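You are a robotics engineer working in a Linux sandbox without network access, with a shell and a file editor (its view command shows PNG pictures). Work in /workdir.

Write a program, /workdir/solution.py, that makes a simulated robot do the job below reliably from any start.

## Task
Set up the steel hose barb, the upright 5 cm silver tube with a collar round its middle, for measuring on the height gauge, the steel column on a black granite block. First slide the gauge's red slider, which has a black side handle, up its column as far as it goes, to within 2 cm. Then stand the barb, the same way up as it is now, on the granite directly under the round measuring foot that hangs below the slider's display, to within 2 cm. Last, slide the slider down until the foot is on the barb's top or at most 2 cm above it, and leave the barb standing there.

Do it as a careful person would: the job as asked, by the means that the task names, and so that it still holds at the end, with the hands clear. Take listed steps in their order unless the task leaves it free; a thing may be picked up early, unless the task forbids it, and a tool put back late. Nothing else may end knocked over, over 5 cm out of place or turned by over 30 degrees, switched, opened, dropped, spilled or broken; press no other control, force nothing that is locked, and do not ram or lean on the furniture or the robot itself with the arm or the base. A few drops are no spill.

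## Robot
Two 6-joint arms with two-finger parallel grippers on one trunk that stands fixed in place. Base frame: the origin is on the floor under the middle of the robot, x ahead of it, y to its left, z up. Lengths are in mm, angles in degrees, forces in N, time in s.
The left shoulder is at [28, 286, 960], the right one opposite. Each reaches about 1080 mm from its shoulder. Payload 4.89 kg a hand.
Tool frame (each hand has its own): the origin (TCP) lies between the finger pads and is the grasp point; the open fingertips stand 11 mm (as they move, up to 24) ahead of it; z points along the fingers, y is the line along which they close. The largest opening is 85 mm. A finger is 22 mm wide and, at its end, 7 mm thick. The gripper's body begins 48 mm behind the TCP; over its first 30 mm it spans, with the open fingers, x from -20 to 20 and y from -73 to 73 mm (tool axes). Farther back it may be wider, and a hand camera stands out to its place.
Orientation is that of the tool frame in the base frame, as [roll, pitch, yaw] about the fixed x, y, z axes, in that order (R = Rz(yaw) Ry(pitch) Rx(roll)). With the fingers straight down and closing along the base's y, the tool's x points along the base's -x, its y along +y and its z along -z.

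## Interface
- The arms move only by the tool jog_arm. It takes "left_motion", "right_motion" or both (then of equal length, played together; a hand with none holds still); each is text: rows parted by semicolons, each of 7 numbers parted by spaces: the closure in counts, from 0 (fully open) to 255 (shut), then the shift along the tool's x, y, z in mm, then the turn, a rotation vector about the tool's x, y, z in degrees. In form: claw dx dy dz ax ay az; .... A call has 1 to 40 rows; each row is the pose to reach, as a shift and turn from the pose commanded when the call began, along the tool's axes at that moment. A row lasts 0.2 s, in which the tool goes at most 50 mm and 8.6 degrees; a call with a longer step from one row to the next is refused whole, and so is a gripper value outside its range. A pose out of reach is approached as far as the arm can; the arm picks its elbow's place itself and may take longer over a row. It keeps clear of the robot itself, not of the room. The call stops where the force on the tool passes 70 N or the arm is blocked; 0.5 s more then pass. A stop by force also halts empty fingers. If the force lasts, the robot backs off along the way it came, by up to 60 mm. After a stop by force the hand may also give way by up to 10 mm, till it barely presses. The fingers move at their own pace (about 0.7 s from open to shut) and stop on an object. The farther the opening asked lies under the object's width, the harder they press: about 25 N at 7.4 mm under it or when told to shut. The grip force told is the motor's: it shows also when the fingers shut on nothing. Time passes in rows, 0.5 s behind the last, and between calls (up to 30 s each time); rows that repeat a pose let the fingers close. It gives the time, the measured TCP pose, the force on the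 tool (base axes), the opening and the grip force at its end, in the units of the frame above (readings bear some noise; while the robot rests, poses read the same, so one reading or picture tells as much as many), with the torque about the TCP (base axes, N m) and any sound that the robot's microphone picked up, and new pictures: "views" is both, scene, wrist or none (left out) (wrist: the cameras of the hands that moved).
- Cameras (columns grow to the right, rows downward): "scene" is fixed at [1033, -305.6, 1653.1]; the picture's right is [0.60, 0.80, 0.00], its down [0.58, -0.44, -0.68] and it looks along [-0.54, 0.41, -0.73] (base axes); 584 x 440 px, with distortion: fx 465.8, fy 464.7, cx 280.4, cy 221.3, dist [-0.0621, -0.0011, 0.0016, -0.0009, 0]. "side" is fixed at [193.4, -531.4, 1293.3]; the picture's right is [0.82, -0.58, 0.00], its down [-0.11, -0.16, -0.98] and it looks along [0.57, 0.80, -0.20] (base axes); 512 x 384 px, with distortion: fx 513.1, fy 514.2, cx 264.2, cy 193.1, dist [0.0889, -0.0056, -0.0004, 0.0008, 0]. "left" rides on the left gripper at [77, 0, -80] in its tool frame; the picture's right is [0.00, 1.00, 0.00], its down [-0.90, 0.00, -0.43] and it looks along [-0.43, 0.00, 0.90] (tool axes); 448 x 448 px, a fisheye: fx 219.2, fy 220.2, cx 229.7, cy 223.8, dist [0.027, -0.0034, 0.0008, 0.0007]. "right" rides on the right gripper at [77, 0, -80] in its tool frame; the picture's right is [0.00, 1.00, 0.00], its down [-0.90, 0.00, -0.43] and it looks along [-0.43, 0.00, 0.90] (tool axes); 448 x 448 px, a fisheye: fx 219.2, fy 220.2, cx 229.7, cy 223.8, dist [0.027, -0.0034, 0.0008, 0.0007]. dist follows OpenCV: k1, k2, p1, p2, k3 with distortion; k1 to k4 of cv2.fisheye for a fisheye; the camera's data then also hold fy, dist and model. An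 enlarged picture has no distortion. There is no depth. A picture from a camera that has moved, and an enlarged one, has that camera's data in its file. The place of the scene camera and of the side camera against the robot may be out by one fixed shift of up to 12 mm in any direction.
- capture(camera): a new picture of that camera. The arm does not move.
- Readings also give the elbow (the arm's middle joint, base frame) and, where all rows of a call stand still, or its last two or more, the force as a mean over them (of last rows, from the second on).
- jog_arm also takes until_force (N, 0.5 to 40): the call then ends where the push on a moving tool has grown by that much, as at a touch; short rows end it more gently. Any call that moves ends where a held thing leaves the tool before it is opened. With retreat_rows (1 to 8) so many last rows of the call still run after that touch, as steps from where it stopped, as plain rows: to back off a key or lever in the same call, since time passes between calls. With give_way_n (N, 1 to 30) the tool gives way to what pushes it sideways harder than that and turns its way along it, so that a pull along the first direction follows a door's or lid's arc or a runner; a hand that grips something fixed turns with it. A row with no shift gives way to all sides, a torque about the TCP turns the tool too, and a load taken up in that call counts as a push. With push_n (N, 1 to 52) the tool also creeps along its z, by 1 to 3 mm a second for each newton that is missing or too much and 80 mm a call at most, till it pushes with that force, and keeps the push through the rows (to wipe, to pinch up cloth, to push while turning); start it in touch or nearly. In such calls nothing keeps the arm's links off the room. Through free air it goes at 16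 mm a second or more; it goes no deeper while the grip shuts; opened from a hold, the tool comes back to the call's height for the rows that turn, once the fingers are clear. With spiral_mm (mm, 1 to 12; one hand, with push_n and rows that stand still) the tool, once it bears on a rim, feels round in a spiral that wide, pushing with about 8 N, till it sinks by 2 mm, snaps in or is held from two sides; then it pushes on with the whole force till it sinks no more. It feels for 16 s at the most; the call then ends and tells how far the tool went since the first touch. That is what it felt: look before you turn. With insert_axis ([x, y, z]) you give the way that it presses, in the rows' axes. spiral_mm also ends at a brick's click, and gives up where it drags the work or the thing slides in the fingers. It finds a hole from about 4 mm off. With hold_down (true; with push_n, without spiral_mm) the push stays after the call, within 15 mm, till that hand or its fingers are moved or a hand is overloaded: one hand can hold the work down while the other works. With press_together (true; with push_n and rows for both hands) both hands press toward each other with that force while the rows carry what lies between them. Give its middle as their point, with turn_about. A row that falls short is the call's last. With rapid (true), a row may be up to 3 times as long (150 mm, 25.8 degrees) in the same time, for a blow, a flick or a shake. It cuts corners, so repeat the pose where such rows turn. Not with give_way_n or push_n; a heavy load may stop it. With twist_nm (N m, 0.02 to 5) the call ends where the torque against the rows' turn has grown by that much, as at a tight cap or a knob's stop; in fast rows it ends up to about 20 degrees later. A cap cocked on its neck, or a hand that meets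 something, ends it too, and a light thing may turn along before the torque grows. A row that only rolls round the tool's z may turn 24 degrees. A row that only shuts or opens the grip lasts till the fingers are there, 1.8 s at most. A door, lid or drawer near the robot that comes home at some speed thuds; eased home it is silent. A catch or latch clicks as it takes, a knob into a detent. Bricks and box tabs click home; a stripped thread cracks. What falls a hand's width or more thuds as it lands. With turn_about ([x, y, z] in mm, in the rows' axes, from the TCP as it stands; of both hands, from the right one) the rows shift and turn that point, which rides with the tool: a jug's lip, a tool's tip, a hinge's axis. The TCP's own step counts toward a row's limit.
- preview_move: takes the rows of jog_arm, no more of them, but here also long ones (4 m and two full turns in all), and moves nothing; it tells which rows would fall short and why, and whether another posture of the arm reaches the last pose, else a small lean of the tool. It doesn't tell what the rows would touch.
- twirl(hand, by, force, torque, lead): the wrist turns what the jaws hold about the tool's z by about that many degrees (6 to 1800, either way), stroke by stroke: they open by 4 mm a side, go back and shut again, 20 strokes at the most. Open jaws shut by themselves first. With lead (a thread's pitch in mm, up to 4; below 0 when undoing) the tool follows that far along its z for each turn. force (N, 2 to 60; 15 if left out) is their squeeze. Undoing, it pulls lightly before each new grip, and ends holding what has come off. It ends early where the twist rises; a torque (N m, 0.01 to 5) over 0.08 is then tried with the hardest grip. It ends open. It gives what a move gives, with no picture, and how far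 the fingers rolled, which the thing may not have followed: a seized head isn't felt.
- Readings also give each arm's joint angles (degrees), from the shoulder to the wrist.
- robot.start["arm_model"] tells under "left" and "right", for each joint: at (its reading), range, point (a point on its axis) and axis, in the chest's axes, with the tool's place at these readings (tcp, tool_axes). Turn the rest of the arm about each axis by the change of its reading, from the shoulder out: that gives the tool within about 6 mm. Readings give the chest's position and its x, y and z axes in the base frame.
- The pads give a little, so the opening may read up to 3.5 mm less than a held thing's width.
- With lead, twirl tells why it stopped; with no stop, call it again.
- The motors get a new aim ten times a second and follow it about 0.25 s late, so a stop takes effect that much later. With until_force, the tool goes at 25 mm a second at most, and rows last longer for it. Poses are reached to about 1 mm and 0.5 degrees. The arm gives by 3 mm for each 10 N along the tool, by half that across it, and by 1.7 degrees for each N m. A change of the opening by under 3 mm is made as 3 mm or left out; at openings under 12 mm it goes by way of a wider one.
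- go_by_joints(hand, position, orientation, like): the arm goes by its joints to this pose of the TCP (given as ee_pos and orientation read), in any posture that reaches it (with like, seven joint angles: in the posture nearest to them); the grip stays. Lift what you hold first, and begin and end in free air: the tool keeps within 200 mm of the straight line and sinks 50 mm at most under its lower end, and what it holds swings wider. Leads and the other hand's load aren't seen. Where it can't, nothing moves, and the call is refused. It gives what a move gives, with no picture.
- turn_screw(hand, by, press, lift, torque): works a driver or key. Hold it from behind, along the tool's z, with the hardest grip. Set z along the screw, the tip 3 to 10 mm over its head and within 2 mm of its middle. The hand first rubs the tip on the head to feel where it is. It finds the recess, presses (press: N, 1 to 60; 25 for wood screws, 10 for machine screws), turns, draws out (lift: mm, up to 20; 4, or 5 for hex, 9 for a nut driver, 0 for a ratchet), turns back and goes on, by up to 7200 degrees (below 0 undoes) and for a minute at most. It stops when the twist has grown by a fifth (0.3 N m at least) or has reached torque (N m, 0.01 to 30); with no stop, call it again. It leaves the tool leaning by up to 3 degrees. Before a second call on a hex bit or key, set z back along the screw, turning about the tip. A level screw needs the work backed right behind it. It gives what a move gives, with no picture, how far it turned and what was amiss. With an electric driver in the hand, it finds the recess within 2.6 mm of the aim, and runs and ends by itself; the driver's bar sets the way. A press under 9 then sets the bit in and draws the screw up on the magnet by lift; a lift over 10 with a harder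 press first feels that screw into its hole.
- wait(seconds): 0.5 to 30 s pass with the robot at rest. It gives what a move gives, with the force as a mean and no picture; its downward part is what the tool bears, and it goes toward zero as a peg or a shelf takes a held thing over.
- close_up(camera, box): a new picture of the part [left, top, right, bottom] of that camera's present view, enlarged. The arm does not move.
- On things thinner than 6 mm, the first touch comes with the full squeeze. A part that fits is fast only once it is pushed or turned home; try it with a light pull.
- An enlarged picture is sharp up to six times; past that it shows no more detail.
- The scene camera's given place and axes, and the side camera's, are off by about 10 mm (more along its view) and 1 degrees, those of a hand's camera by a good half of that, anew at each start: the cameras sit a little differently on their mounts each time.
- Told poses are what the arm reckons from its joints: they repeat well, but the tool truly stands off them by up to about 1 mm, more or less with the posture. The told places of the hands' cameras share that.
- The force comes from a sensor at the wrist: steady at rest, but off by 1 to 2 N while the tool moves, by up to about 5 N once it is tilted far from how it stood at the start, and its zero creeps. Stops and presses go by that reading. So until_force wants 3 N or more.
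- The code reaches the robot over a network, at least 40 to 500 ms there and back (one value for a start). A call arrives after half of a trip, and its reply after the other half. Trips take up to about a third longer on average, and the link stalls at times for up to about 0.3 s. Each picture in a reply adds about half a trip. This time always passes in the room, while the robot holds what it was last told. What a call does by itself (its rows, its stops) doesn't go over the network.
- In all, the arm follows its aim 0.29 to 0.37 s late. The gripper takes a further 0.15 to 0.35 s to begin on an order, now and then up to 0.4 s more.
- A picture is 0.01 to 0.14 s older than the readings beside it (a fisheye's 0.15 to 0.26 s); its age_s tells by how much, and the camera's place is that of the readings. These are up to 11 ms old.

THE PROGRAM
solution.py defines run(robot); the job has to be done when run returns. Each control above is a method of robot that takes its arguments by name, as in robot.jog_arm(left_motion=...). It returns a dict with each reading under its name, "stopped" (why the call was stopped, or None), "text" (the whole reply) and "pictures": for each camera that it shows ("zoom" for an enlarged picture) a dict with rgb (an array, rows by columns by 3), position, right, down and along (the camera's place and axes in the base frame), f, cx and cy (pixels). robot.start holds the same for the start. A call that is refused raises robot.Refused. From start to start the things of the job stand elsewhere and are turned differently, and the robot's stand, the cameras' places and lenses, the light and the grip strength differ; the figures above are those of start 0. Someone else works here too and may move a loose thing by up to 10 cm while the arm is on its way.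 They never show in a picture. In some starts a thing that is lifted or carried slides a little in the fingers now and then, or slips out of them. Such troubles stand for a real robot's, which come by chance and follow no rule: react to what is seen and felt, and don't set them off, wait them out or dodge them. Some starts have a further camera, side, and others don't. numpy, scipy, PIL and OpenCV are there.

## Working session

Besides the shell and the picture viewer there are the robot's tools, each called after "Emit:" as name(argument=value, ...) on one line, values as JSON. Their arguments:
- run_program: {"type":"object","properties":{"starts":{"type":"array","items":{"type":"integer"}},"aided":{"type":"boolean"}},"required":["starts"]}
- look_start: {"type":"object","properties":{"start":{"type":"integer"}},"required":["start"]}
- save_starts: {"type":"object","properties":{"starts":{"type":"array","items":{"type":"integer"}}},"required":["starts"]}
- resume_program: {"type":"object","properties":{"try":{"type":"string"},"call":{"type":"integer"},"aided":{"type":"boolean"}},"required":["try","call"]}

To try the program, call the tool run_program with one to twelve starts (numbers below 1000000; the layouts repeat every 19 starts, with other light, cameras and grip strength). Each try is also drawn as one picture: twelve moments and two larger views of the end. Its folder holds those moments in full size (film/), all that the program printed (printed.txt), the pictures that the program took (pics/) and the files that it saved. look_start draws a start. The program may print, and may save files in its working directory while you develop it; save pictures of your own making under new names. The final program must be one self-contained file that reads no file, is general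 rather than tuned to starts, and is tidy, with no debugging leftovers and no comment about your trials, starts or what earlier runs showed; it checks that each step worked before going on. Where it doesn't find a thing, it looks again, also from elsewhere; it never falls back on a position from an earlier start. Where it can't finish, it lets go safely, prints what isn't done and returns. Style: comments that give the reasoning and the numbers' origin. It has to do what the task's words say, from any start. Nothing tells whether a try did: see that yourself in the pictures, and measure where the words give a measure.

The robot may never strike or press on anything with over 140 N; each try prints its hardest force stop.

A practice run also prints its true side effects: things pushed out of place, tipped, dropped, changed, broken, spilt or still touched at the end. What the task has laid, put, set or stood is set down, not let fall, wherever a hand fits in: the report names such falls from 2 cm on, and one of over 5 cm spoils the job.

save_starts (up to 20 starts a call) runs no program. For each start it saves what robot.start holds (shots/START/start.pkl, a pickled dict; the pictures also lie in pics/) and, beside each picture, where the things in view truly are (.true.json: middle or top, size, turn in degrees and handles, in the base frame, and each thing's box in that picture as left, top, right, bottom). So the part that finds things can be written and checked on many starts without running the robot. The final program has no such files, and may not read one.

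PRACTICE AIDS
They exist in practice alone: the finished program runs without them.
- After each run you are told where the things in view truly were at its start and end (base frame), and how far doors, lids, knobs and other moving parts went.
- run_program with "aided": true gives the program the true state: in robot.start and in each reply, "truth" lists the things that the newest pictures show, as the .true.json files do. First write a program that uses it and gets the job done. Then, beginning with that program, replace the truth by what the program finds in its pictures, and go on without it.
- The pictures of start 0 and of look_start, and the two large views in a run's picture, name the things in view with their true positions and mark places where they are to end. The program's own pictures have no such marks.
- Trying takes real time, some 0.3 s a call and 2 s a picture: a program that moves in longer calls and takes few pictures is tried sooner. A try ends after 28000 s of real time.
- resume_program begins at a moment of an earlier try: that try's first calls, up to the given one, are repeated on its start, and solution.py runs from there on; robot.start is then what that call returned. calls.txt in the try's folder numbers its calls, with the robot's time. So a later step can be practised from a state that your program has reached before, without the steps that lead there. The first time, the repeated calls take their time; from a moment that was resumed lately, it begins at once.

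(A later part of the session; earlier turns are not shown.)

```bash
cd /workdir && wc src/*.py && cat src/00_head.py src/10_view.py
```

```text
   44   300  1696 src/00_head.py
  213  1287  9989 src/10_view.py
  243  1509 11778 src/20_things.py
  162  1002  8510 src/30_arm.py
    2     4    76 src/40_job.py
  664  4102 32049 total
"""Set up the hose barb for measuring on the height gauge.

The right hand does all the work and its camera all the measuring: outlines of the gauge and
of the barb are fitted to the edges in its pictures. The fit of the gauge from several sides
also calibrates that camera. Lengths are in mm, angles in degrees, forces in N.

A pose of the hand is (x, y, z, heading, tilt) throughout; see aim().
"""

import functools
import itertools

import cv2
import numpy as np
from scipy.spatial import ConvexHull
from scipy.spatial.transform import Rotation

# The gauge and the barb, measured from close-ups.
GRANITE_HEIGHT = 45.
TRAVEL = 140.  # the foot's height over the granite with the slider at its upper stop
HANDLE = np.array([100., -57., 73.])  # where to hold the handle: gauge frame, slider right down
HANDLE_WIDTH = 16.
BARB_HEIGHT = 51.
COLLAR_HEIGHT = 24.25
COLLAR_WIDTH = 18.

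FOOT_GAP = 8.  # the task allows 0 to 20 mm between foot and barb
PLACE_TOLERANCE = 6.  # the task allows 20 mm, but the foot's radius is only 11

# Where to begin looking: a bench of usual height, as far as the right arm reaches over it.
BENCH_GUESS = 860.
SEARCH_X, SEARCH_Y = (400, 1000), (-650, 650)

MOUNT_SLACK = np.array([6, 6, 6, .5, .5, .5])  # the hand camera's stated error, mm and degrees
CAMERA = np.array([77., 0., -80.])  # its stated place in tool axes
FISHEYE_RIM = 235  # pixels from the middle to where its round picture ends
FAINT_EDGE = .04  # relative change of brightness per pixel: about that of the wood's grain
DARK = 20  # added to brightness before dividing by it, so that noise in the dark stays small


class Trouble(Exception):
    """A step went wrong; the message says how."""


# ---------------------------------------------------------------- geometry

UP = np.array([0., 0., 1.])


def unit(v):
    return v / (np.linalg.norm(v, axis=-1, keepdims=True) + 1e-12)


def turn(axis, degrees):
    return Rotation.from_euler(axis, degrees, degrees=True).as_matrix()


def heading_of(v):
    return np.degrees(np.arctan2(v[1], v[0]))


def level(heading):
    """The level unit vector(s) with this heading."""
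    a = np.radians(heading)
    return np.stack([np.cos(a), np.sin(a), np.zeros_like(a)], -1)


def aim(heading, tilt):
    """Tool axes with the fingers `tilt` degrees from straight down towards `heading`.

    The jaws close level. The camera rides under the hand for a tilt above 0, else over it.
    """
    return turn('z', heading) @ turn('y', -tilt) @ np.diag([-1., 1., -1.])


class Solid:
    """A convex body: the hull of `corners`, grown all round by `rounding`."""

    def __init__(self, corners, rounding=0.):
        self.corners, self.rounding = np.asarray(corners, float), rounding
        self.planes = np.unique(ConvexHull(self.corners).equations.round(6), axis=0)
        self.planes[:, 3] -= rounding

    def distance(self, points):
        """A lower bound of the points' distance from the body, below 0 inside it."""
        return (points @ self.planes[:, :3].T + self.planes[:, 3]).max(-1)

    def hides(self, eye, points):
        """Whether the sight lines from `eye` to the points pass through the body."""
        at_eye = self.planes[:, :3] @ eye + self.planes[:, 3]
        slope = (points - eye) @ self.planes[:, :3].T
        slope[np.abs(slope) < 1e-9] = 1e-9
        crossing = -at_eye / slope
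        enter = np.where(slope < 0, crossing, 0).max(-1)
        leave = np.where(slope > 0, crossing, 1).min(-1)
        return np.maximum(enter, 0) < np.minimum(leave, 1)

    def outline(self, eye, spacing):
        """Points on the silhouette as seen from `eye`, and its direction at each."""
        rays = self.corners - eye
        ahead = unit(rays.mean(0))
        depth = rays @ ahead
        if depth.min() < 5:
            return np.zeros((0, 3)), np.zeros((0, 3))
        flat = rays @ np.linalg.svd(ahead[None])[2][1:].T / depth[:, None]
        loop = self.corners[ConvexHull(flat).vertices]
        sides = np.roll(loop, -1, 0) - loop
        ends = np.r_[0, np.cumsum(np.linalg.norm(sides, axis=1))]
        run = np.arange(spacing / 2, ends[-1], spacing)
        side = np.searchsorted(ends, run) - 1
        along = unit(sides[side])
        points = loop[side] + along * (run - ends[side])[:, None]
        out = unit(np.cross(points - eye, along))
        out *= np.sign(((points - self.corners.mean(0)) * out).sum(1))[:, None]
        return points + self.rounding * out, along


def box(x, y, z, rounding=0.):
    spans = [(low + rounding, high - rounding) for low, high in (x, y, z)]
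    return Solid(list(itertools.product(*spans)), rounding)


def rod(a, b, radius):
    across = np.linalg.svd(np.subtract(b, a)[None].astype(float))[2][1:]
    ring = radius * level(np.arange(0, 360, 15.))[:, :2] @ across
    return Solid(np.vstack([a + ring, b + ring]))


# ---------------------------------------------------------------- pictures

class View:
    """A hand camera's picture, with the hand's pose and opening at that moment.

    `mount` is the camera's error on its bracket (shift in mm and turn in degrees, in its
    own axes). All views of a camera share that array, so they all gain when it is refined.
    """

    def __init__(self, picture, mount, tcp, tool_axes, opening):
        self.rgb = np.asarray(picture['rgb'])
        self.told_eye = np.asarray(picture['position'], float)
        self.told_axes = np.stack([picture[k] for k in ('right', 'down', 'along')], 1)
        self.focal = np.array([picture['f'], picture.get('fy', picture['f'])])
        self.centre = np.array([picture['cx'], picture['cy']])
        self.fisheye = picture['dist'] if picture.get('model') == 'fisheye' else None
        self.mount, self.tcp, self.tool_axes = mount, tcp, tool_axes
        self.hand = hand_solids(opening)
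        self._grain = {}

    @property
    def eye(self):
        return self.told_eye + self.told_axes @ self.mount[:3]

    def scale(self, point):
        """Pixels to the millimetre at that point."""
        return self.focal[0] / np.linalg.norm(point - self.eye, axis=-1)

    def project(self, points, mount=None):
        mount = self.mount if mount is None else mount
        axes = self.told_axes @ Rotation.from_rotvec(mount[3:], degrees=True).as_matrix()
        local = (points - self.told_eye - self.told_axes @ mount[:3]) @ axes
        across, depth = local[..., :2], local[..., 2:]
        if self.fisheye is None:
            return across / np.maximum(depth, 1e-3) * self.focal + self.centre
        off_axis = np.arctan2(np.linalg.norm(across, axis=-1, keepdims=True), depth)
        bent = off_axis * np.polyval([*self.fisheye[::-1], 1], off_axis ** 2)
        return unit(across) * bent * self.focal + self.centre

    def shows(self, points, margin=3):
        """Whether the points lie inside the picture and not behind the camera's own hand."""
        pixels = self.project(points)
        size = np.array(self.rgb.shape[1::-1])
        inside = ((pixels >= margin) & (pixels <= size - 1 - margin)).all(-1)
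        if self.fisheye is not None:
            inside &= np.linalg.norm(pixels - self.centre, axis=-1) < FISHEYE_RIM
        eye = (self.eye - self.tcp) @ self.tool_axes
        for solid in self.hand:
            inside[inside] = ~solid.hides(eye, (points[inside] - self.tcp) @ self.tool_axes)
        return inside

    def grain(self, blur):
        """Per pixel the direction across the local edge, as (cos, sin) of twice its angle.

        The length is near 1 on any clear edge and near 0 on plain or tangled ground, so
        matching an outline against it hardly depends on light, colour or contrast.
        """
        blur = max(round(2 * blur) / 2, .5)
        if blur not in self._grain:
            image = cv2.GaussianBlur(self.rgb.astype(np.float32), (0, 0), .7 * blur + .2)
            dy, dx = np.gradient(np.log(image + DARK), axis=(0, 1))
            xx, yy, xy = (cv2.GaussianBlur(p.sum(2), (0, 0), .7 * blur)
                          for p in (dx * dx, dy * dy, dx * dy))
            floor = (FAINT_EDGE / (blur + .3)) ** 2
            self._grain[blur] = np.dstack([xx - yy, 2 * xy]) / (xx + yy + floor)[..., None]
        return self._grain[blur]

    def match(self, points, along, blur):
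        """Per point, up to 1, how well the picture has an edge there running that way."""
        pixels = self.project(points)
        x, y = np.moveaxis(unit(self.project(points + along) - pixels), -1, 0)
        grain = sample(self.grain(blur), pixels)
        return grain[..., 0] * (y * y - x * x) - grain[..., 1] * 2 * x * y

    def edges(self, points, along, reach):
        """Look `reach` mm to both sides of each outline point for the picture's edge.

        Gives the pixels found, the normals searched along, and weights from 0 to 1.
        """
        pixels = self.project(points)
        tangent = unit(self.project(points + along) - pixels)
        normal = tangent[:, ::-1] * [1, -1]
        span = np.maximum(reach * self.scale(points), 2.)[:, None]
        steps = np.linspace(-1, 1, 41) * span
        line = pixels[:, None] + steps[..., None] * normal[:, None]
        image = cv2.GaussianBlur(self.rgb.astype(np.float32), (0, 0),
                                 max(.7, np.median(span) / 12))
        dy, dx = (sample(d, line) for d in np.gradient(image, axis=(0, 1)))
        across, lengthwise = (np.linalg.norm(dx * d[:, :1, None] + dy * d[:, 1:, None], axis=2)
                              for d in (normal, tangent))
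        strength = np.maximum(across - 1.5 * lengthwise, 0) / (sample(image, line).mean(2) + DARK)
        peak = (across[:, 1:-1] > across[:, :-2]) & (across[:, 1:-1] >= across[:, 2:])
        nearness = np.exp(-2 * np.linspace(-1, 1, 41)[1:-1] ** 2)
        merit = peak * np.sqrt(strength[:, 1:-1]) * nearness
        rows, best = np.arange(len(points)), merit.argmax(1) + 1
        before, at, after = (across[rows, best + k] for k in (-1, 0, 1))
        between = np.clip(.5 * (after - before) / (2 * at - before - after + 1e-9), -.5, .5)
        offset = steps[rows, best] + between * span[:, 0] / 20
        found = strength[rows, best] * (merit.max(1) > 0)
        return pixels + offset[:, None] * normal, normal, found / (found + FAINT_EDGE / 2)


def sample(image, pixels):
    """The image's values at fractional pixels of any shape; 0 outside of it."""
    flat = pixels.reshape(-1, 2).astype(np.float32)
    # cv2.remap takes no more than 32767 rows or columns.
    grid = np.resize(flat, (len(flat) // 1024 + 1, 1024, 2)).clip(-9, 9999)
    values = cv2.remap(image.astype(np.float32, copy=False), grid, None, cv2.INTER_LINEAR)
    values = values.reshape(-1, *image.shape[2:])[:len(flat)]
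    return values.reshape(pixels.shape[:-1] + image.shape[2:])


def hand_solids(opening):
    """Palm, fingers and links in tool axes, 1 to 3 mm larger than pictures of the hand show."""
    tip, pad = fingertip(opening) + 2, opening / 2 - 1
    solids = [box((-53, 40), (-42, 42), (-150, -72), 12), box((-22, 22), (-45, 45), (-80, -45))]
    for side in (1, -1):
        finger = [(x, y, z) for x in (-12, 12) for y, z in
                  ((pad, tip), (pad + 10, tip), (pad + 16, tip - 14), (pad + 16, tip - 42),
                   (pad, tip - 42))]
        links = [(x, y, z) for x in (-21, 21) for y, z in
                 ((pad, tip - 42), (pad + 28, tip - 38), (62 + opening / 7, -85), (8, -85), (8, -60))]
        solids += [Solid(np.array(part) * [1, side, 1]) for part in (finger, links)]
    return solids


def fingertip(opening):
    """How far the tips stand ahead of the TCP: 11 mm wide open, 24 shut, along an arc."""
    return 24 - 13 * (opening / 85) ** 2.5
```

```bash
cd /workdir && cat src/20_things.py
```

```text
# ---------------------------------------------------------------- the gauge and the barb

class Gauge:
    """The height gauge. State: origin (3), heading, lift.

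    Its own frame has the origin on the granite under the foot, x towards the column and
    z up. The lift is the foot's height over the granite. Sizes are measured from close-ups.
    """

    STAND = [box((-70, 130), (-75, 75), (-GRANITE_HEIGHT, 0), 2),  # granite
             rod((100, 0, 0), (100, 0, 12), 20),  # column's flange
             rod((100, 0, 0), (100, 0, 250), 12)]  # column
    SLIDER = [box((78, 122), (-22, 22), (45, 100), 5),  # red carriage
              box((5, 85), (-10, 10), (60.5, 85), 1),  # red beam
              box((-14, 12), (-35.5, 35.5), (40, 98), 6),  # display
              rod((100, -15, 73), (100, -74, 73), 8),  # handle
              rod((0, 0, 2), (0, 0, 45), 4),  # stem
              rod((0, 0, 0), (0, 0, 3.3), 11)]  # foot

    def __init__(self, state):
        self.state = np.array(state, float)

    origin = property(lambda self: self.state[:3])
    heading = property(lambda self: self.state[3])
    lift = property(lambda self: self.state[4])
    bench = property(lambda self: self.state[2] - GRANITE_HEIGHT)

    def to_base(self, own):
        return np.asarray(own, float) @ turn('z', self.heading).T + self.origin

    def to_own(self, points):
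        return (points - self.origin) @ turn('z', self.heading)

    def parts(self):
        """Each solid, with 1 if it rides on the slider and 0 if not."""
        return [(s, 0) for s in self.STAND] + [(s, 1) for s in self.SLIDER]

    def distance(self, points):
        own = self.to_own(points)
        return np.min([s.distance(own - rides * self.lift * UP) for s, rides in self.parts()], 0)

    def hides(self, eye, points, but=None):
        eye, own = self.to_own(eye), self.to_own(points + unit(eye - points))
        return np.any([s.hides(eye - rides * self.lift * UP, own - rides * self.lift * UP)
                       for s, rides in self.parts() if s is not but], 0)

    def outline(self, view):
        """The visible outline as marks (own x, y, z, rides) and its directions (base frame)."""
        marks, along = [], []
        for solid, rides in self.parts():
            own, way = solid.outline(self.to_own(view.eye) - rides * self.lift * UP, 5.)
            own = np.c_[own, np.full(len(own), rides)]
            points = self.place(own)
            seen = view.shows(points, 6) & ~self.hides(view.eye, points, but=solid)
            marks.append(own[seen])
            along.append(way[seen] @ turn('z', self.heading).T)
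        return np.vstack(marks), np.vstack(along)

    def place(self, marks):
        return self.to_base(marks[:, :3] + marks[:, 3:] * self.lift * UP)


class Barb:
    """The hose barb. State: the middle of its collar (3) and its axis (3).

    The axis runs from the wide lower tube to the ridged top.
    """

    # Height over the lower end and radius, measured from close-ups.
    PROFILE = np.array([(0, 7.2), (23.5, 7.2), (23.5, 9), (25, 9), (25, 5.5), (39, 5.5),
                        (39, 6.4), (45, 5.5), (45, 6.4), (BARB_HEIGHT, 5.3)])
    RIMS = [(0, 7.2), (23.5, 9), (25, 9), (BARB_HEIGHT, 5.3), (BARB_HEIGHT, 3.5)]

    def __init__(self, state):
        self.state = np.array(state, float)

    collar = property(lambda self: self.state[:3])
    axis = property(lambda self: unit(self.state[3:]))
    foot = property(lambda self: self.collar - COLLAR_HEIGHT * self.axis)
    lean = property(lambda self: np.degrees(np.arccos(np.clip(self.axis[2], -1, 1))))

    @staticmethod
    @functools.cache
    def template(angle):
        """The edges seen from `angle` degrees off the axis: points and directions.

        Coordinates: across the view, towards the camera, along the axis from the collar.
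        """
        points, along = [], []
        for (h0, r0), (h1, r1) in zip(Barb.PROFILE, Barb.PROFILE[1:]):
            for h, side in itertools.product(np.arange(h0 + 1.7, h1 - 1, 2.6), (1, -1)):
                points.append((side * np.interp(h, (h0, h1), (r0, r1)), 0, h))
                along.append((side * (r1 - r0), 0, h1 - h0))
        for (h, r), a in itertools.product(Barb.RIMS, np.arange(15, 360, 30.)):
            points.append(r * level(a) + h * UP)
            along.append(level(a + 90))
        points, along = np.array(points), unit(np.array(along))
        sight = np.array([0, np.sin(np.radians(angle)), np.cos(np.radians(angle))])
        ray = points[:, None] + np.arange(.5, 60, .25)[:, None] * sight
        radius = np.interp(ray[..., 2], *Barb.PROFILE.T, left=0, right=0)
        hidden = (np.hypot(ray[..., 0], ray[..., 1]) < radius - .4).any(1)
        # An edge that runs along the sight line has no direction in the picture.
        seen = ~hidden & (np.abs(along @ sight) < .9)
        return points[seen] - COLLAR_HEIGHT * UP, along[seen]

    @staticmethod
    def frames(collars, axes, eye):
        """For many barbs, the template's axes (as rows) and its angle in steps of 6 degrees."""
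        sight = unit(eye - collars)
        across = unit(np.cross(sight, axes))
        angle = np.degrees(np.arccos(np.clip((sight * axes).sum(-1), -1, 1)))
        return np.stack([across, np.cross(axes, across), axes], -2), 6 * np.round(angle / 6)

    def outline(self, view):
        """The visible outline as marks (template point, eye) and its directions (base frame)."""
        frame, angle = self.frames(self.collar, self.axis, view.eye)
        own, along = self.template(angle)
        seen = view.shows(self.collar + own @ frame)
        return np.c_[own, np.tile(view.eye, (len(own), 1))][seen], along[seen] @ frame

    def place(self, marks):
        return self.collar + marks[:, :3] @ self.frames(self.collar, self.axis, marks[0, 3:])[0]


def refine(thing, views, reaches, slack, calibrate=False):
    """Fit a Gauge or Barb to the edges in the views, in rounds that look ever less far.

    `slack` is how far each number of its state may be off beforehand. With `calibrate`,
    the camera's mount is fitted along, which takes views with the hand turned differently.
    """
    mount = views[0].mount
    prior = np.r_[thing.state, np.zeros(6) if calibrate else mount]
    firmness = 1 / np.r_[slack, MOUNT_SLACK if calibrate else np.zeros(6)].clip(1e-5) ** 2
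    x, kind = np.r_[thing.state, mount], type(thing)
    for reach in reaches:
        found, trust = [], []
        for view in views:
            marks, along = thing.outline(view)
            if len(marks) >= 8:
                points = thing.place(marks)
                pixels, normals, weights = view.edges(points, along, reach)
                found.append((view, marks, pixels, normals / view.scale(points)[:, None]))
                # The points of one view share its errors: all of them together count like
                # 30 readings, each good to 0.2 mm and half a pixel.
                trust.append(weights * 30 / len(marks) / (.2 + .5 / view.scale(points)) ** 2)
        if not found:
            break

        def misfit(x):
            return np.concatenate([((v.project(kind(x[:-6]).place(m), x[-6:]) - p) * n).sum(1)
                                   for v, m, p, n in found])

        slopes = np.stack([misfit(x + d) - misfit(x - d) for d in np.eye(len(x)) * .01], 1) / .02
        for _ in range(4):
            off = misfit(x)
            weighted = slopes.T * np.concatenate(trust) / (1 + (2.5 * off / reach) ** 2) ** 2
            x = x - np.linalg.solve(weighted @ slopes + np.diag(firmness),
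                                    weighted @ off + firmness * (x - prior))
        thing = kind(x[:-6])
        if calibrate:
            mount[:] = x[-6:]
    return thing


def agreement(thing, view, blur):
    """How well the thing's outline lies on the picture's edges, give or take `blur` mm."""
    marks, along = thing.outline(view)
    if len(marks) < 20:
        return 0.
    points = thing.place(marks)
    return view.match(points, along, blur * np.median(view.scale(points))).mean()


def spot_gauge(views):
    """The gauge's likeliest rough poses: a red carriage and beam over a dark block."""
    def reading(maps, points):
        """The mean over the views that show each point, and whether any does."""
        shown = [v.shows(points) for v in views]
        total = sum(sample(m, v.project(points)) * s for v, m, s in zip(views, maps, shown))
        return total / np.maximum(sum(shown), 1), np.any(shown, 0)

    reds, darks = [], []
    for view in views:
        r, g, b = np.moveaxis(cv2.GaussianBlur(view.rgb, (0, 0), 1).astype(np.float32) + 5, 2, 0)
        # Wood has a red 1.4 times its green, the slider's paint over 2 times.
        reds.append(np.clip((r / np.maximum(g, b) - 1.65) / .3, 0, 1))
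        # The bench fills the brightest part of these views; granite is under half as bright.
        darks.append(np.clip((.6 - r / np.percentile(r, 90)) / .2, 0, 1))

    carriages = grid(SEARCH_X, SEARCH_Y, 12, BENCH_GUESS + np.arange(100, 290, 15))
    redness = np.mean([reading(reds, carriages + dz * UP)[0] for dz in (-15, 0, 15)], 0)
    carriages = carriages[np.argsort(-redness)[:300]]

    beam = np.array([(x, 0, 0) for x in (0, -30, -45, -60)], float)
    top = grid((-160, 21), (-64, 65), 32, [0])
    rim = np.array([(x, y, 0) for x in (-185, -120, -70, -20, 45) for y in (-90, -35, 35, 90)
                    if abs(y) > 75 or not -170 < x < 30], float)
    poses = []
    for heading in range(-180, 180, 6):
        axes = turn('z', heading).T
        floor = carriages * [1, 1, 0] + (BENCH_GUESS + GRANITE_HEIGHT) * UP
        red, _ = reading(reds, carriages[:, None] + beam @ axes)
        dark, _ = reading(darks, floor[:, None] + top @ axes)
        # On the camera's side the block's flank covers the rim at the height of its top.
        around = np.minimum(*(np.where(*reading(darks, floor[:, None] + rim @ axes - dz * UP)[::-1], 1)
                              for dz in (0, GRANITE_HEIGHT)))
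        score = red.mean(1) + dark.mean(1) - around.mean(1)
        lift = np.clip(carriages[:, 2] - floor[:, 2] - HANDLE[2], 0, TRAVEL)
        poses.append(np.c_[floor - 100 * level(heading), np.full(len(lift), heading), lift, score])
    poses = np.vstack(poses)
    return [Gauge(p[:5]) for p in best_apart(poses[:, :5] * [1, 1, 1, 1, .5], poses[:, 5], 30, 4, poses)]


def grid(xs, ys, step, heights):
    return np.stack(np.meshgrid(np.arange(*xs, step), np.arange(*ys, step), heights),
                    -1).reshape(-1, 3).astype(float)


def best_apart(keys, scores, gap, count, items):
    """Up to `count` of the items, best first, whose keys lie at least `gap` apart."""
    chosen, scores = [], scores.copy()
    while len(chosen) < count and np.isfinite(scores).any():
        best = scores.argmax()
        chosen.append(items[best])
        scores[np.linalg.norm(keys - keys[best], axis=1) < gap] = -np.inf
    return chosen


def scan_barb(view, collars, axes, blur):
    """The outline match of a barb at each of many poses, give or take `blur` mm."""
    frames, angles = Barb.frames(collars, axes, view.eye)
    blur = blur * np.median(view.scale(collars))
    scores = np.zeros(len(collars))
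    for angle in np.unique(angles):
        own, along = Barb.template(angle)
        rows = np.flatnonzero(angles == angle)
        # Every seventh point is enough to rule out most places.
        for stride in (7, 1):
            for chunk in np.array_split(rows, len(rows) // 5000 + 1):
                scores[chunk] = view.match(collars[chunk, None] + own[::stride] @ frames[chunk],
                                           along[::stride] @ frames[chunk], blur).mean(1)
            rows = rows[scores[rows] > .2]
    return scores
```

```bash
cd /workdir && cat src/30_arm.py src/40_job.py; cat dev/base.py dev/util.py dev/gather1.py
```

```text
# ---------------------------------------------------------------- the arm

def steps_between(waypoints, shift, rotation):
    """The poses along straight legs, at most `shift` mm and `rotation` degrees apart."""
    poses = []
    for a, b in zip(waypoints, waypoints[1:]):
        count = int(max(np.linalg.norm(b[:3] - a[:3]) / shift,
                        np.linalg.norm(b[3:] - a[3:]) / rotation)) + 1
        poses += list(np.linspace(a, b, count + 1)[1:])
    return poses


def pose_with(own, point, heading, tilt):
    """The pose that brings the point `own` (tool axes) to `point`."""
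    return np.r_[point - aim(heading, tilt) @ own, heading, tilt]


def backed_off(pose, distance):
    return pose_with(distance * UP, pose[:3], *pose[3:])


def raised(pose, height):
    return pose + np.r_[height * UP, 0, 0]


@functools.cache
def hand_points(opening):
    """Points that fill the hand and its camera (tool axes), closer than any part is thin."""
    solids = hand_solids(opening) + [box((35, 100), (-16, 16), (-112, -73))]
    points = grid((-55, 101), (-77, 78), 7, np.arange(-150, 27, 7))
    inside = np.min([s.distance(points) for s in solids], 0) <= 0
    return np.vstack([points[inside]] + [s.corners for s in solids])


class Arm:
    """One arm: its moves, its camera, and a model of it to try moves on beforehand."""

    def __init__(self, robot, side):
        self.robot, self.side, self.reading = robot, side, robot.start
        self.claw = round(255 * (1 - self.opening / 85))
        self.mount = np.zeros(6)
        self.first_picture = robot.start['pictures'][side]
        self.first_tcp, self.first_axes = self.tcp, self.axes
        model = robot.start['arm_model'][side]
        chest, chest_axes = (np.array(robot.start['chest ' + k]) for k in ('position', 'axes'))
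        self.driven = [i for i, axis in enumerate(model['axis']) if any(axis)]
        self.rest = np.array(model['at'])[self.driven]
        self.limits = np.array(model['range'])[self.driven]
        self.joint_points = np.array(model['point'])[self.driven] @ chest_axes + chest
        self.joint_axes = np.array(model['axis'])[self.driven] @ chest_axes
        self.rest_tcp = np.array(model['tcp']) @ chest_axes + chest
        self.rest_axes = (np.array(model['tool_axes']) @ chest_axes).T

    tcp = property(lambda self: np.array(self.reading[self.side + '_ee_pos'], float))
    axes = property(lambda self: turn('xyz', self.reading[self.side + '_orientation']))
    opening = property(lambda self: self.reading[self.side + '_gripper_width'])
    joints = property(lambda self: np.array(self.reading[self.side + '_joint angles'])[self.driven])

    @property
    def pose(self):
        heading = heading_of(self.axes[:, 1]) - 90
        # The last joint turns against the heading, so it tells which full turn this is.
        heading += 360 * round((self.joints[0] - self.joints[5] - heading) / 360)
        fingers = self.axes[:, 2]
        return np.r_[self.tcp, heading, np.degrees(np.arctan2(fingers @ level(heading), -fingers[2]))]

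    def jog(self, rows, **options):
        motion = ';'.join('%d %.2f %.2f %.2f %.3f %.3f %.3f' % (self.claw, *row) for row in rows)
        self.reading = self.robot.jog_arm(**{self.side + '_motion': motion}, **options)
        return self.reading['stopped']

    def follow(self, waypoints, speed=200., until_force=None):
        """Go through the waypoints at `speed` mm/s. Gives the reason if the move was stopped."""
        # A row lasts 0.2 s and may turn 8.6 degrees; 24 such rows stay under half a turn.
        poses = steps_between([self.pose, *waypoints], speed / 5, min(speed / 20, 7.))
        options = {'until_force': until_force} if until_force else {}
        for first in range(0, len(poses), 24):
            rows = [np.r_[(p[:3] - self.tcp) @ self.axes,
                          Rotation.from_matrix(self.axes.T @ aim(*p[3:])).as_rotvec(degrees=True)]
                    for p in poses[first:first + 24]]
            # Two still rows at the end let the arm come to rest before a picture is taken.
            stopped = self.jog(rows + rows[-1:] * 2 * (first + 24 >= len(poses)), **options)
            if stopped:
                return stopped
        return None

    def move(self, waypoints, speed=200., until_force=None):
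        """As follow(), for a move that has to arrive."""
        stopped = self.follow(waypoints, speed, until_force)
        if stopped or np.linalg.norm(self.tcp - waypoints[-1][:3]) > 6:
            raise Trouble('a move fell short (%s)' % (stopped or 'out of reach'))

    def grip(self, opening):
        """Drive the fingers to this opening; 0 squeezes whatever is between them."""
        self.claw = round(255 * (1 - opening / 85))
        self.jog(np.zeros((3, 6)))

    def view(self, picture):
        return View(picture, self.mount, self.tcp, self.axes, self.opening)

    def look(self):
        return self.view(self.robot.capture(camera=self.side)['pictures'][self.side])

    def zoom(self, point, radius):
        """A close-up of what lies within `radius` of the point."""
        # The camera rides on the hand, so the first picture's data tell where to cut.
        first = View(self.first_picture, self.mount, self.first_tcp, self.first_axes, 85)
        point = self.first_axes @ self.axes.T @ (point - self.tcp) + self.first_tcp
        size = np.array(first.rgb.shape[1::-1])
        half = np.clip(radius * first.scale(point), size[0] / 12, size[0] / 3)  # sharp up to 6 times
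        middle = np.clip(first.project(point), half, size - half)
        cut = np.r_[middle - half, middle + half].astype(int).tolist()
        return self.view(self.robot.close_up(camera=self.side, box=cut)['pictures']['zoom'])

    def chain(self, joints):
        """The joints' points and axes, and the tool's place and axes, at these joint angles."""
        rotation, shift, points, axes = np.eye(3), np.zeros(3), [], []
        for point, axis, angle in zip(self.joint_points, self.joint_axes, joints - self.rest):
            points.append(rotation @ point + shift)
            axes.append(rotation @ axis)
            step = cv2.Rodrigues(axes[-1] * np.radians(angle))[0]
            rotation, shift = step @ rotation, step @ (shift - points[-1]) + points[-1]
        return np.array(points), np.array(axes), rotation @ self.rest_tcp + shift, rotation @ self.rest_axes

    def solve(self, pose, joints):
        """The joint angles near the given ones that reach the pose, or None."""
        for _ in range(8):
            points, axes, tcp, tool = self.chain(joints)
            error = np.r_[pose[:3] - tcp, Rotation.from_matrix(aim(*pose[3:]) @ tool.T).as_rotvec()]
            if np.abs(error * [1, 1, 1, 200, 200, 200]).max() < .5:
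                # Keep 6 degrees off the limits; the elbow's limit is the stretched arm.
                within = (joints > self.limits[:, 0] + 6) & (joints < self.limits[:, 1] - 6)
                return joints if within.all() else None
            change = np.linalg.lstsq(np.c_[np.cross(axes, tcp - points), axes].T, error, rcond=None)[0]
            joints = joints + np.degrees(change).clip(-15, 15)
        return None

    def clears(self, waypoints, gauge, opening, load=None):
        """Whether the arm can follow the waypoints, clear of the gauge and the bench.

        `load` holds points of a carried thing, in tool axes.
        """
        hand = hand_points(5 * round(opening / 5))
        hand = hand if load is None else np.vstack([hand, load])
        joints = self.joints
        for pose in steps_between([self.pose, *waypoints], 15, 6):
            joints = self.solve(pose, joints)
            if joints is None:
                return False
            points, _, tcp, tool = self.chain(joints)
            # From the elbow to the flange the links are 45 mm in radius, and the joints'
            # caps stand 60 mm off this line. The last bend lies 100 mm behind the flange.
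            bends = [*points[2:5], points[5] - 100 * tool[:, 2], points[5]]
            links = np.vstack([np.linspace(a, b, 8) for a, b in zip(bends, bends[1:])])
            room = np.r_[gauge.distance(links) - 65, links[:, 2] - gauge.bench - 100]
            body = hand @ aim(*pose[3:]).T + pose[:3]
            # The hand's model is oversize, so at the fingertips it may dip into the bench.
            if room.min() < 0 or body[:, 2].min() < gauge.bench - 3 or gauge.distance(body).min() < 0:
                return False
        return True


# ---------------------------------------------------------------- the job

import numpy as np, cv2, pickle
from scipy.spatial.transform import Rotation as Rot

def aim(yaw, tilt, flip=False):
    """tool axes: fingers lean `tilt` deg from straight down toward heading `yaw`"""
    R = Rot.from_euler('z', yaw, degrees=True).as_matrix() @ Rot.from_euler('y', -tilt, degrees=True).as_matrix() @ np.diag([-1., 1, -1])
    return R @ np.diag([-1., -1, 1]) if flip else R

def log(*a):
    open('log.txt','a').write(' '.join(map(str,a))+'\n')

class Bot:
    def __init__(s, robot):
        s.r = robot; s.last = robot.start; s.claw = {'left': 0, 'right': 0}; s.n = 0
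    def pose(s, h):
        return np.array(s.last[h + '_ee_pos'], float), Rot.from_euler('xyz', s.last[h + '_orientation'], degrees=True).as_matrix()
    def rows(s, h, p, R, step=40., turn=7., claw=None):
        p0, R0 = s.pose(h)
        d = R0.T @ (np.array(p, float) - p0); rv = Rot.from_matrix(R0.T @ R).as_rotvec(degrees=True)
        n = int(max(1, np.ceil(np.linalg.norm(d) / step), np.ceil(np.linalg.norm(rv) / turn)))
        c = s.claw[h] if claw is None else claw
        return ['%d %.2f %.2f %.2f %.3f %.3f %.3f' % (c, *(d * k / n), *(rv * k / n)) for k in range(1, n + 1)]
    def move(s, h, p, R=None, step=40., turn=7., **kw):
        if R is None: R = s.pose(h)[1]
        while True:
            rows = s.rows(h, p, R, step, turn)
            s.last = s.r.jog_arm(**{h + '_motion': ';'.join(rows[:40])}, **kw)
            if len(rows) <= 40 or s.last['stopped']: break
        q = s.pose(h)[0]
        log('move', h, np.round(p, 1), '->', q, 'F', s.last[h + '_force'], 'J', s.last[h + '_joint angles'], s.last['stopped'])
        return s.last
    def grip(s, h, c, n=2, **kw):
        s.claw[h] = c
        s.last = s.r.jog_arm(**{h + '_motion': ';'.join(['%d 0 0 0 0 0 0' % c] * n)}, **kw)
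        log('grip', h, c, s.last[h + '_gripper_width'], s.last[h + '_grip_force'], s.last[h + '_force'], s.last[h + '_ft_torque'], s.last[h + '_ee_pos'], s.last['stopped'])
        return s.last
    def save(s, name, pic):
        h = 'left' if 'left' in name else 'right'
        pic = dict(pic, tool=s.pose(h), opening=s.last[h+'_gripper_width'], truth=s.shot.get('truth'))
        pickle.dump(pic, open('%02d_%s.pkl' % (s.n, name), 'wb')); s.n += 1
        return pic
    def cap(s, c, name=''):
        s.shot = s.r.capture(camera=c)
        return s.save(c + name, s.shot['pictures'][c])
    def zoom(s, c, ref, P, half, name=''):
        u, v = project(ref, P)
        H, W = ref['rgb'].shape[:2]
        u = np.clip(u, half, W - half); v = np.clip(v, half, H - half)
        s.shot = s.r.close_up(camera=c, box=[int(u - half), int(v - half), int(u + half), int(v + half)])
        return s.save('zoom' + c + name, s.shot['pictures']['zoom'])

def project(c, P):
    d = np.asarray(P, float) - c['position']
    x, y, z = d @ c['right'], d @ c['down'], d @ c['along']
    m = c.get('model')
    if m == 'fisheye':
        r = np.hypot(x, y) + 1e-12; t = np.arctan2(r, z); k = c['dist']
        td = t * (1 + k[0] * t**2 + k[1] * t**4 + k[2] * t**6 + k[3] * t**8)
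        a, b = x / r * td, y / r * td
    else:
        a, b = x / z, y / z
        if m == 'radial':
            k1, k2, p1, p2, k3 = c['dist']; r2 = a * a + b * b; g = 1 + k1 * r2 + k2 * r2**2 + k3 * r2**3
            a, b = a * g + 2 * p1 * a * b + p2 * (r2 + 2 * a * a), b * g + p1 * (r2 + 2 * b * b) + 2 * p2 * a * b
    return np.stack([c['f'] * a + c['cx'], c.get('fy', c['f']) * b + c['cy']], -1)
import pickle, glob, numpy as np, cv2
def load(run, key): return pickle.load(open(sorted(glob.glob(f'/workdir/runs/{run}/*_{key}.pkl'))[0],'rb'))
def loads(run, key): return [pickle.load(open(f,'rb')) for f in sorted(glob.glob(f'/workdir/runs/{run}/*_{key}.pkl'))]
def tr(pic, name):
    T=pic['truth']; T=T if isinstance(T,list) else T['things']
    for t in T:
        if t['name'].startswith(name): return t
def draw(view, pts, k=2, col=(0,255,0), im=None):
    if im is None: im=cv2.resize((255*(view.rgb/255.)**.7).astype(np.uint8)[:,:,::-1],None,fx=k,fy=k,interpolation=cv2.INTER_CUBIC)
    for u in view.project(pts): 
        if np.abs(u).max()<5000: cv2.circle(im,(int(round(((u[0]+.5)*k-.5)*16)),int(round(((u[1]+.5)*k-.5)*16))),16,col,-1,cv2.LINE_AA,4)
    return im
import numpy as np, cv2, pickle
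from scipy.spatial.transform import Rotation as Rot

def aim(yaw, tilt, flip=False):
    """tool axes: fingers lean `tilt` deg from straight down toward heading `yaw`"""
    R = Rot.from_euler('z', yaw, degrees=True).as_matrix() @ Rot.from_euler('y', -tilt, degrees=True).as_matrix() @ np.diag([-1., 1, -1])
    return R @ np.diag([-1., -1, 1]) if flip else R

def log(*a):
    open('log.txt','a').write(' '.join(map(str,a))+'\n')

class Bot:
    def __init__(s, robot):
        s.r = robot; s.last = robot.start; s.claw = {'left': 0, 'right': 0}; s.n = 0
    def pose(s, h):
        return np.array(s.last[h + '_ee_pos'], float), Rot.from_euler('xyz', s.last[h + '_orientation'], degrees=True).as_matrix()
    def rows(s, h, p, R, step=40., turn=7., claw=None):
        p0, R0 = s.pose(h)
        d = R0.T @ (np.array(p, float) - p0); rv = Rot.from_matrix(R0.T @ R).as_rotvec(degrees=True)
        n = int(max(1, np.ceil(np.linalg.norm(d) / step), np.ceil(np.linalg.norm(rv) / turn)))
        c = s.claw[h] if claw is None else claw
        return ['%d %.2f %.2f %.2f %.3f %.3f %.3f' % (c, *(d * k / n), *(rv * k / n)) for k in range(1, n + 1)]
    def move(s, h, p, R=None, step=40., turn=7., **kw):
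        if R is None: R = s.pose(h)[1]
        while True:
            rows = s.rows(h, p, R, step, turn)
            s.last = s.r.jog_arm(**{h + '_motion': ';'.join(rows[:40])}, **kw)
            if len(rows) <= 40 or s.last['stopped']: break
        q = s.pose(h)[0]
        log('move', h, np.round(p, 1), '->', q, 'F', s.last[h + '_force'], 'J', s.last[h + '_joint angles'], s.last['stopped'])
        return s.last
    def grip(s, h, c, n=2, **kw):
        s.claw[h] = c
        s.last = s.r.jog_arm(**{h + '_motion': ';'.join(['%d 0 0 0 0 0 0' % c] * n)}, **kw)
        log('grip', h, c, s.last[h + '_gripper_width'], s.last[h + '_grip_force'], s.last[h + '_force'], s.last[h + '_ft_torque'], s.last[h + '_ee_pos'], s.last['stopped'])
        return s.last
    def save(s, name, pic):
        h = 'left' if 'left' in name else 'right'
        pic = dict(pic, tool=s.pose(h), opening=s.last[h+'_gripper_width'], truth=s.shot.get('truth'))
        pickle.dump(pic, open('%02d_%s.pkl' % (s.n, name), 'wb')); s.n += 1
        return pic
    def cap(s, c, name=''):
        s.shot = s.r.capture(camera=c)
        return s.save(c + name, s.shot['pictures'][c])
    def zoom(s, c, ref, P, half, name=''):
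        u, v = project(ref, P)
        H, W = ref['rgb'].shape[:2]
        u = np.clip(u, half, W - half); v = np.clip(v, half, H - half)
        s.shot = s.r.close_up(camera=c, box=[int(u - half), int(v - half), int(u + half), int(v + half)])
        return s.save('zoom' + c + name, s.shot['pictures']['zoom'])

def project(c, P):
    d = np.asarray(P, float) - c['position']
    x, y, z = d @ c['right'], d @ c['down'], d @ c['along']
    m = c.get('model')
    if m == 'fisheye':
        r = np.hypot(x, y) + 1e-12; t = np.arctan2(r, z); k = c['dist']
        td = t * (1 + k[0] * t**2 + k[1] * t**4 + k[2] * t**6 + k[3] * t**8)
        a, b = x / r * td, y / r * td
    else:
        a, b = x / z, y / z
        if m == 'radial':
            k1, k2, p1, p2, k3 = c['dist']; r2 = a * a + b * b; g = 1 + k1 * r2 + k2 * r2**2 + k3 * r2**3
            a, b = a * g + 2 * p1 * a * b + p2 * (r2 + 2 * a * a), b * g + p1 * (r2 + 2 * b * b) + 2 * p2 * a * b
    return np.stack([c['f'] * a + c['cx'], c.get('fy', c['f']) * b + c['cy']], -1)

def truth(rep, name):
    for t in rep.get('truth', []) if isinstance(rep.get('truth'), list) else rep['truth']['things']:
        if t['name'].startswith(name): return t

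def run(robot):
    b = Bot(robot); H='right'
    goal = np.array(truth(robot.start,'granite')['top']); hd = np.array(truth(robot.start,'slider')['handles'][0])
    barb = np.array(truth(robot.start,'steel hose')['centre']); barb[2] = 860
    def see(name):
        p = b.cap(H, name); t = truth(b.shot,'steel hose')
        log(name, b.last['time'], t and (t['centre'], t['tilt'], t['yaw']), 'rel', t and (np.array(t['centre'])-b.pose(H)[0]).round(1), b.last[H+'_gripper_width'], truth(b.shot,'slider')['now'], truth(b.shot,'granite')['top'])
        return p, t
    b.move('left', [400,420,1270])
    b.move(H, [480,-120,1200], aim(0,25))
    p,t = see('survey')
    for x in (590, 800):
        for y in (-380,-150,80):
            b.zoom(H, p, [x,y,885], 70, 'tile')
    b.move(H, goal+[-120,-130,200], aim(40,25))
    p,t = see('g1'); b.zoom(H, p, goal+[40,0,30], 110, 'g1')
    R = aim(90,45); z = R[:,2]
    g = hd + [0,-5,0]
    b.move(H, g - 110*z, R)
    p,t = see('g2'); b.zoom(H, p, hd+[-20,50,-20], 120, 'g2')
    b.grip(H, 100)
    b.move(H, g, R, step=15)
    b.grip(H, 255, 3)
    b.move(H, g+[0,0,110], R, step=10)
    b.move(H, g+[0,0,140], R, step=3, until_force=8)
    top = b.pose(H)[0]
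    b.grip(H, 0, 3)
    b.move(H, top - 110*z, R, step=20)
    p,t = see('g3'); b.zoom(H, p, hd+[-20,50,40], 120, 'g3')
    R0 = aim(0,45); z0 = R0[:,2]
    b.move(H, barb + [-60,0,170], R0)
    p,t = see('b1'); barb = np.array(t['centre']); barb[2] = 860
    b.zoom(H, p, barb+[0,0,25], 45, 'b1')
    b.move(H, barb + [-50,0,90], R0)
    p,t = see('b2'); barb = np.array(t['centre']); barb[2] = 860
    b.zoom(H, p, barb+[0,0,25], 110, 'b2')
    off = np.array([-9,0,52.])
    b.move(H, barb + off, R0, step=15)
    p,t = see('b3')
    b.grip(H, 255, 3)
    p,t = see('held'); b.zoom(H, p, barb+[0,0,30], 70, 'held')
    b.move(H, barb + off + [0,0,60], R0, step=15)
    p,t = see('lift')
    b.move(H, [goal[0]-9, goal[1]-110, goal[2]+52+15], R0, step=25)
    p,t = see('carry')
    b.move(H, goal + off + [0,0,15], R0, step=25)
    p,t = see('over'); b.zoom(H, p, goal+[0,0,40], 70, 'over')
    b.move(H, goal + off + [0,0,-5], R0, step=1.5, until_force=3)
    p,t = see('down')
    b.grip(H, 100, 3)
    b.move(H, goal + off + [-70,0,30], R0, step=15)
    p,t = see('placed'); b.zoom(H, p, goal+[0,0,40], 60, 'placed')
    b.move(H, goal + [-100,-200,140], R0)
    b.move(H, top - 70*z, R)
    b.move(H, top, R, step=15)
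    b.grip(H, 255, 3)
    b.move(H, top-[0,0,81], R, step=8)
    b.grip(H, 0, 3)
    b.move(H, top-[0,0,81] - 110*z, R, step=20)
    p,t = see('end'); b.zoom(H, p, goal+[0,0,50], 45, 'end')
```

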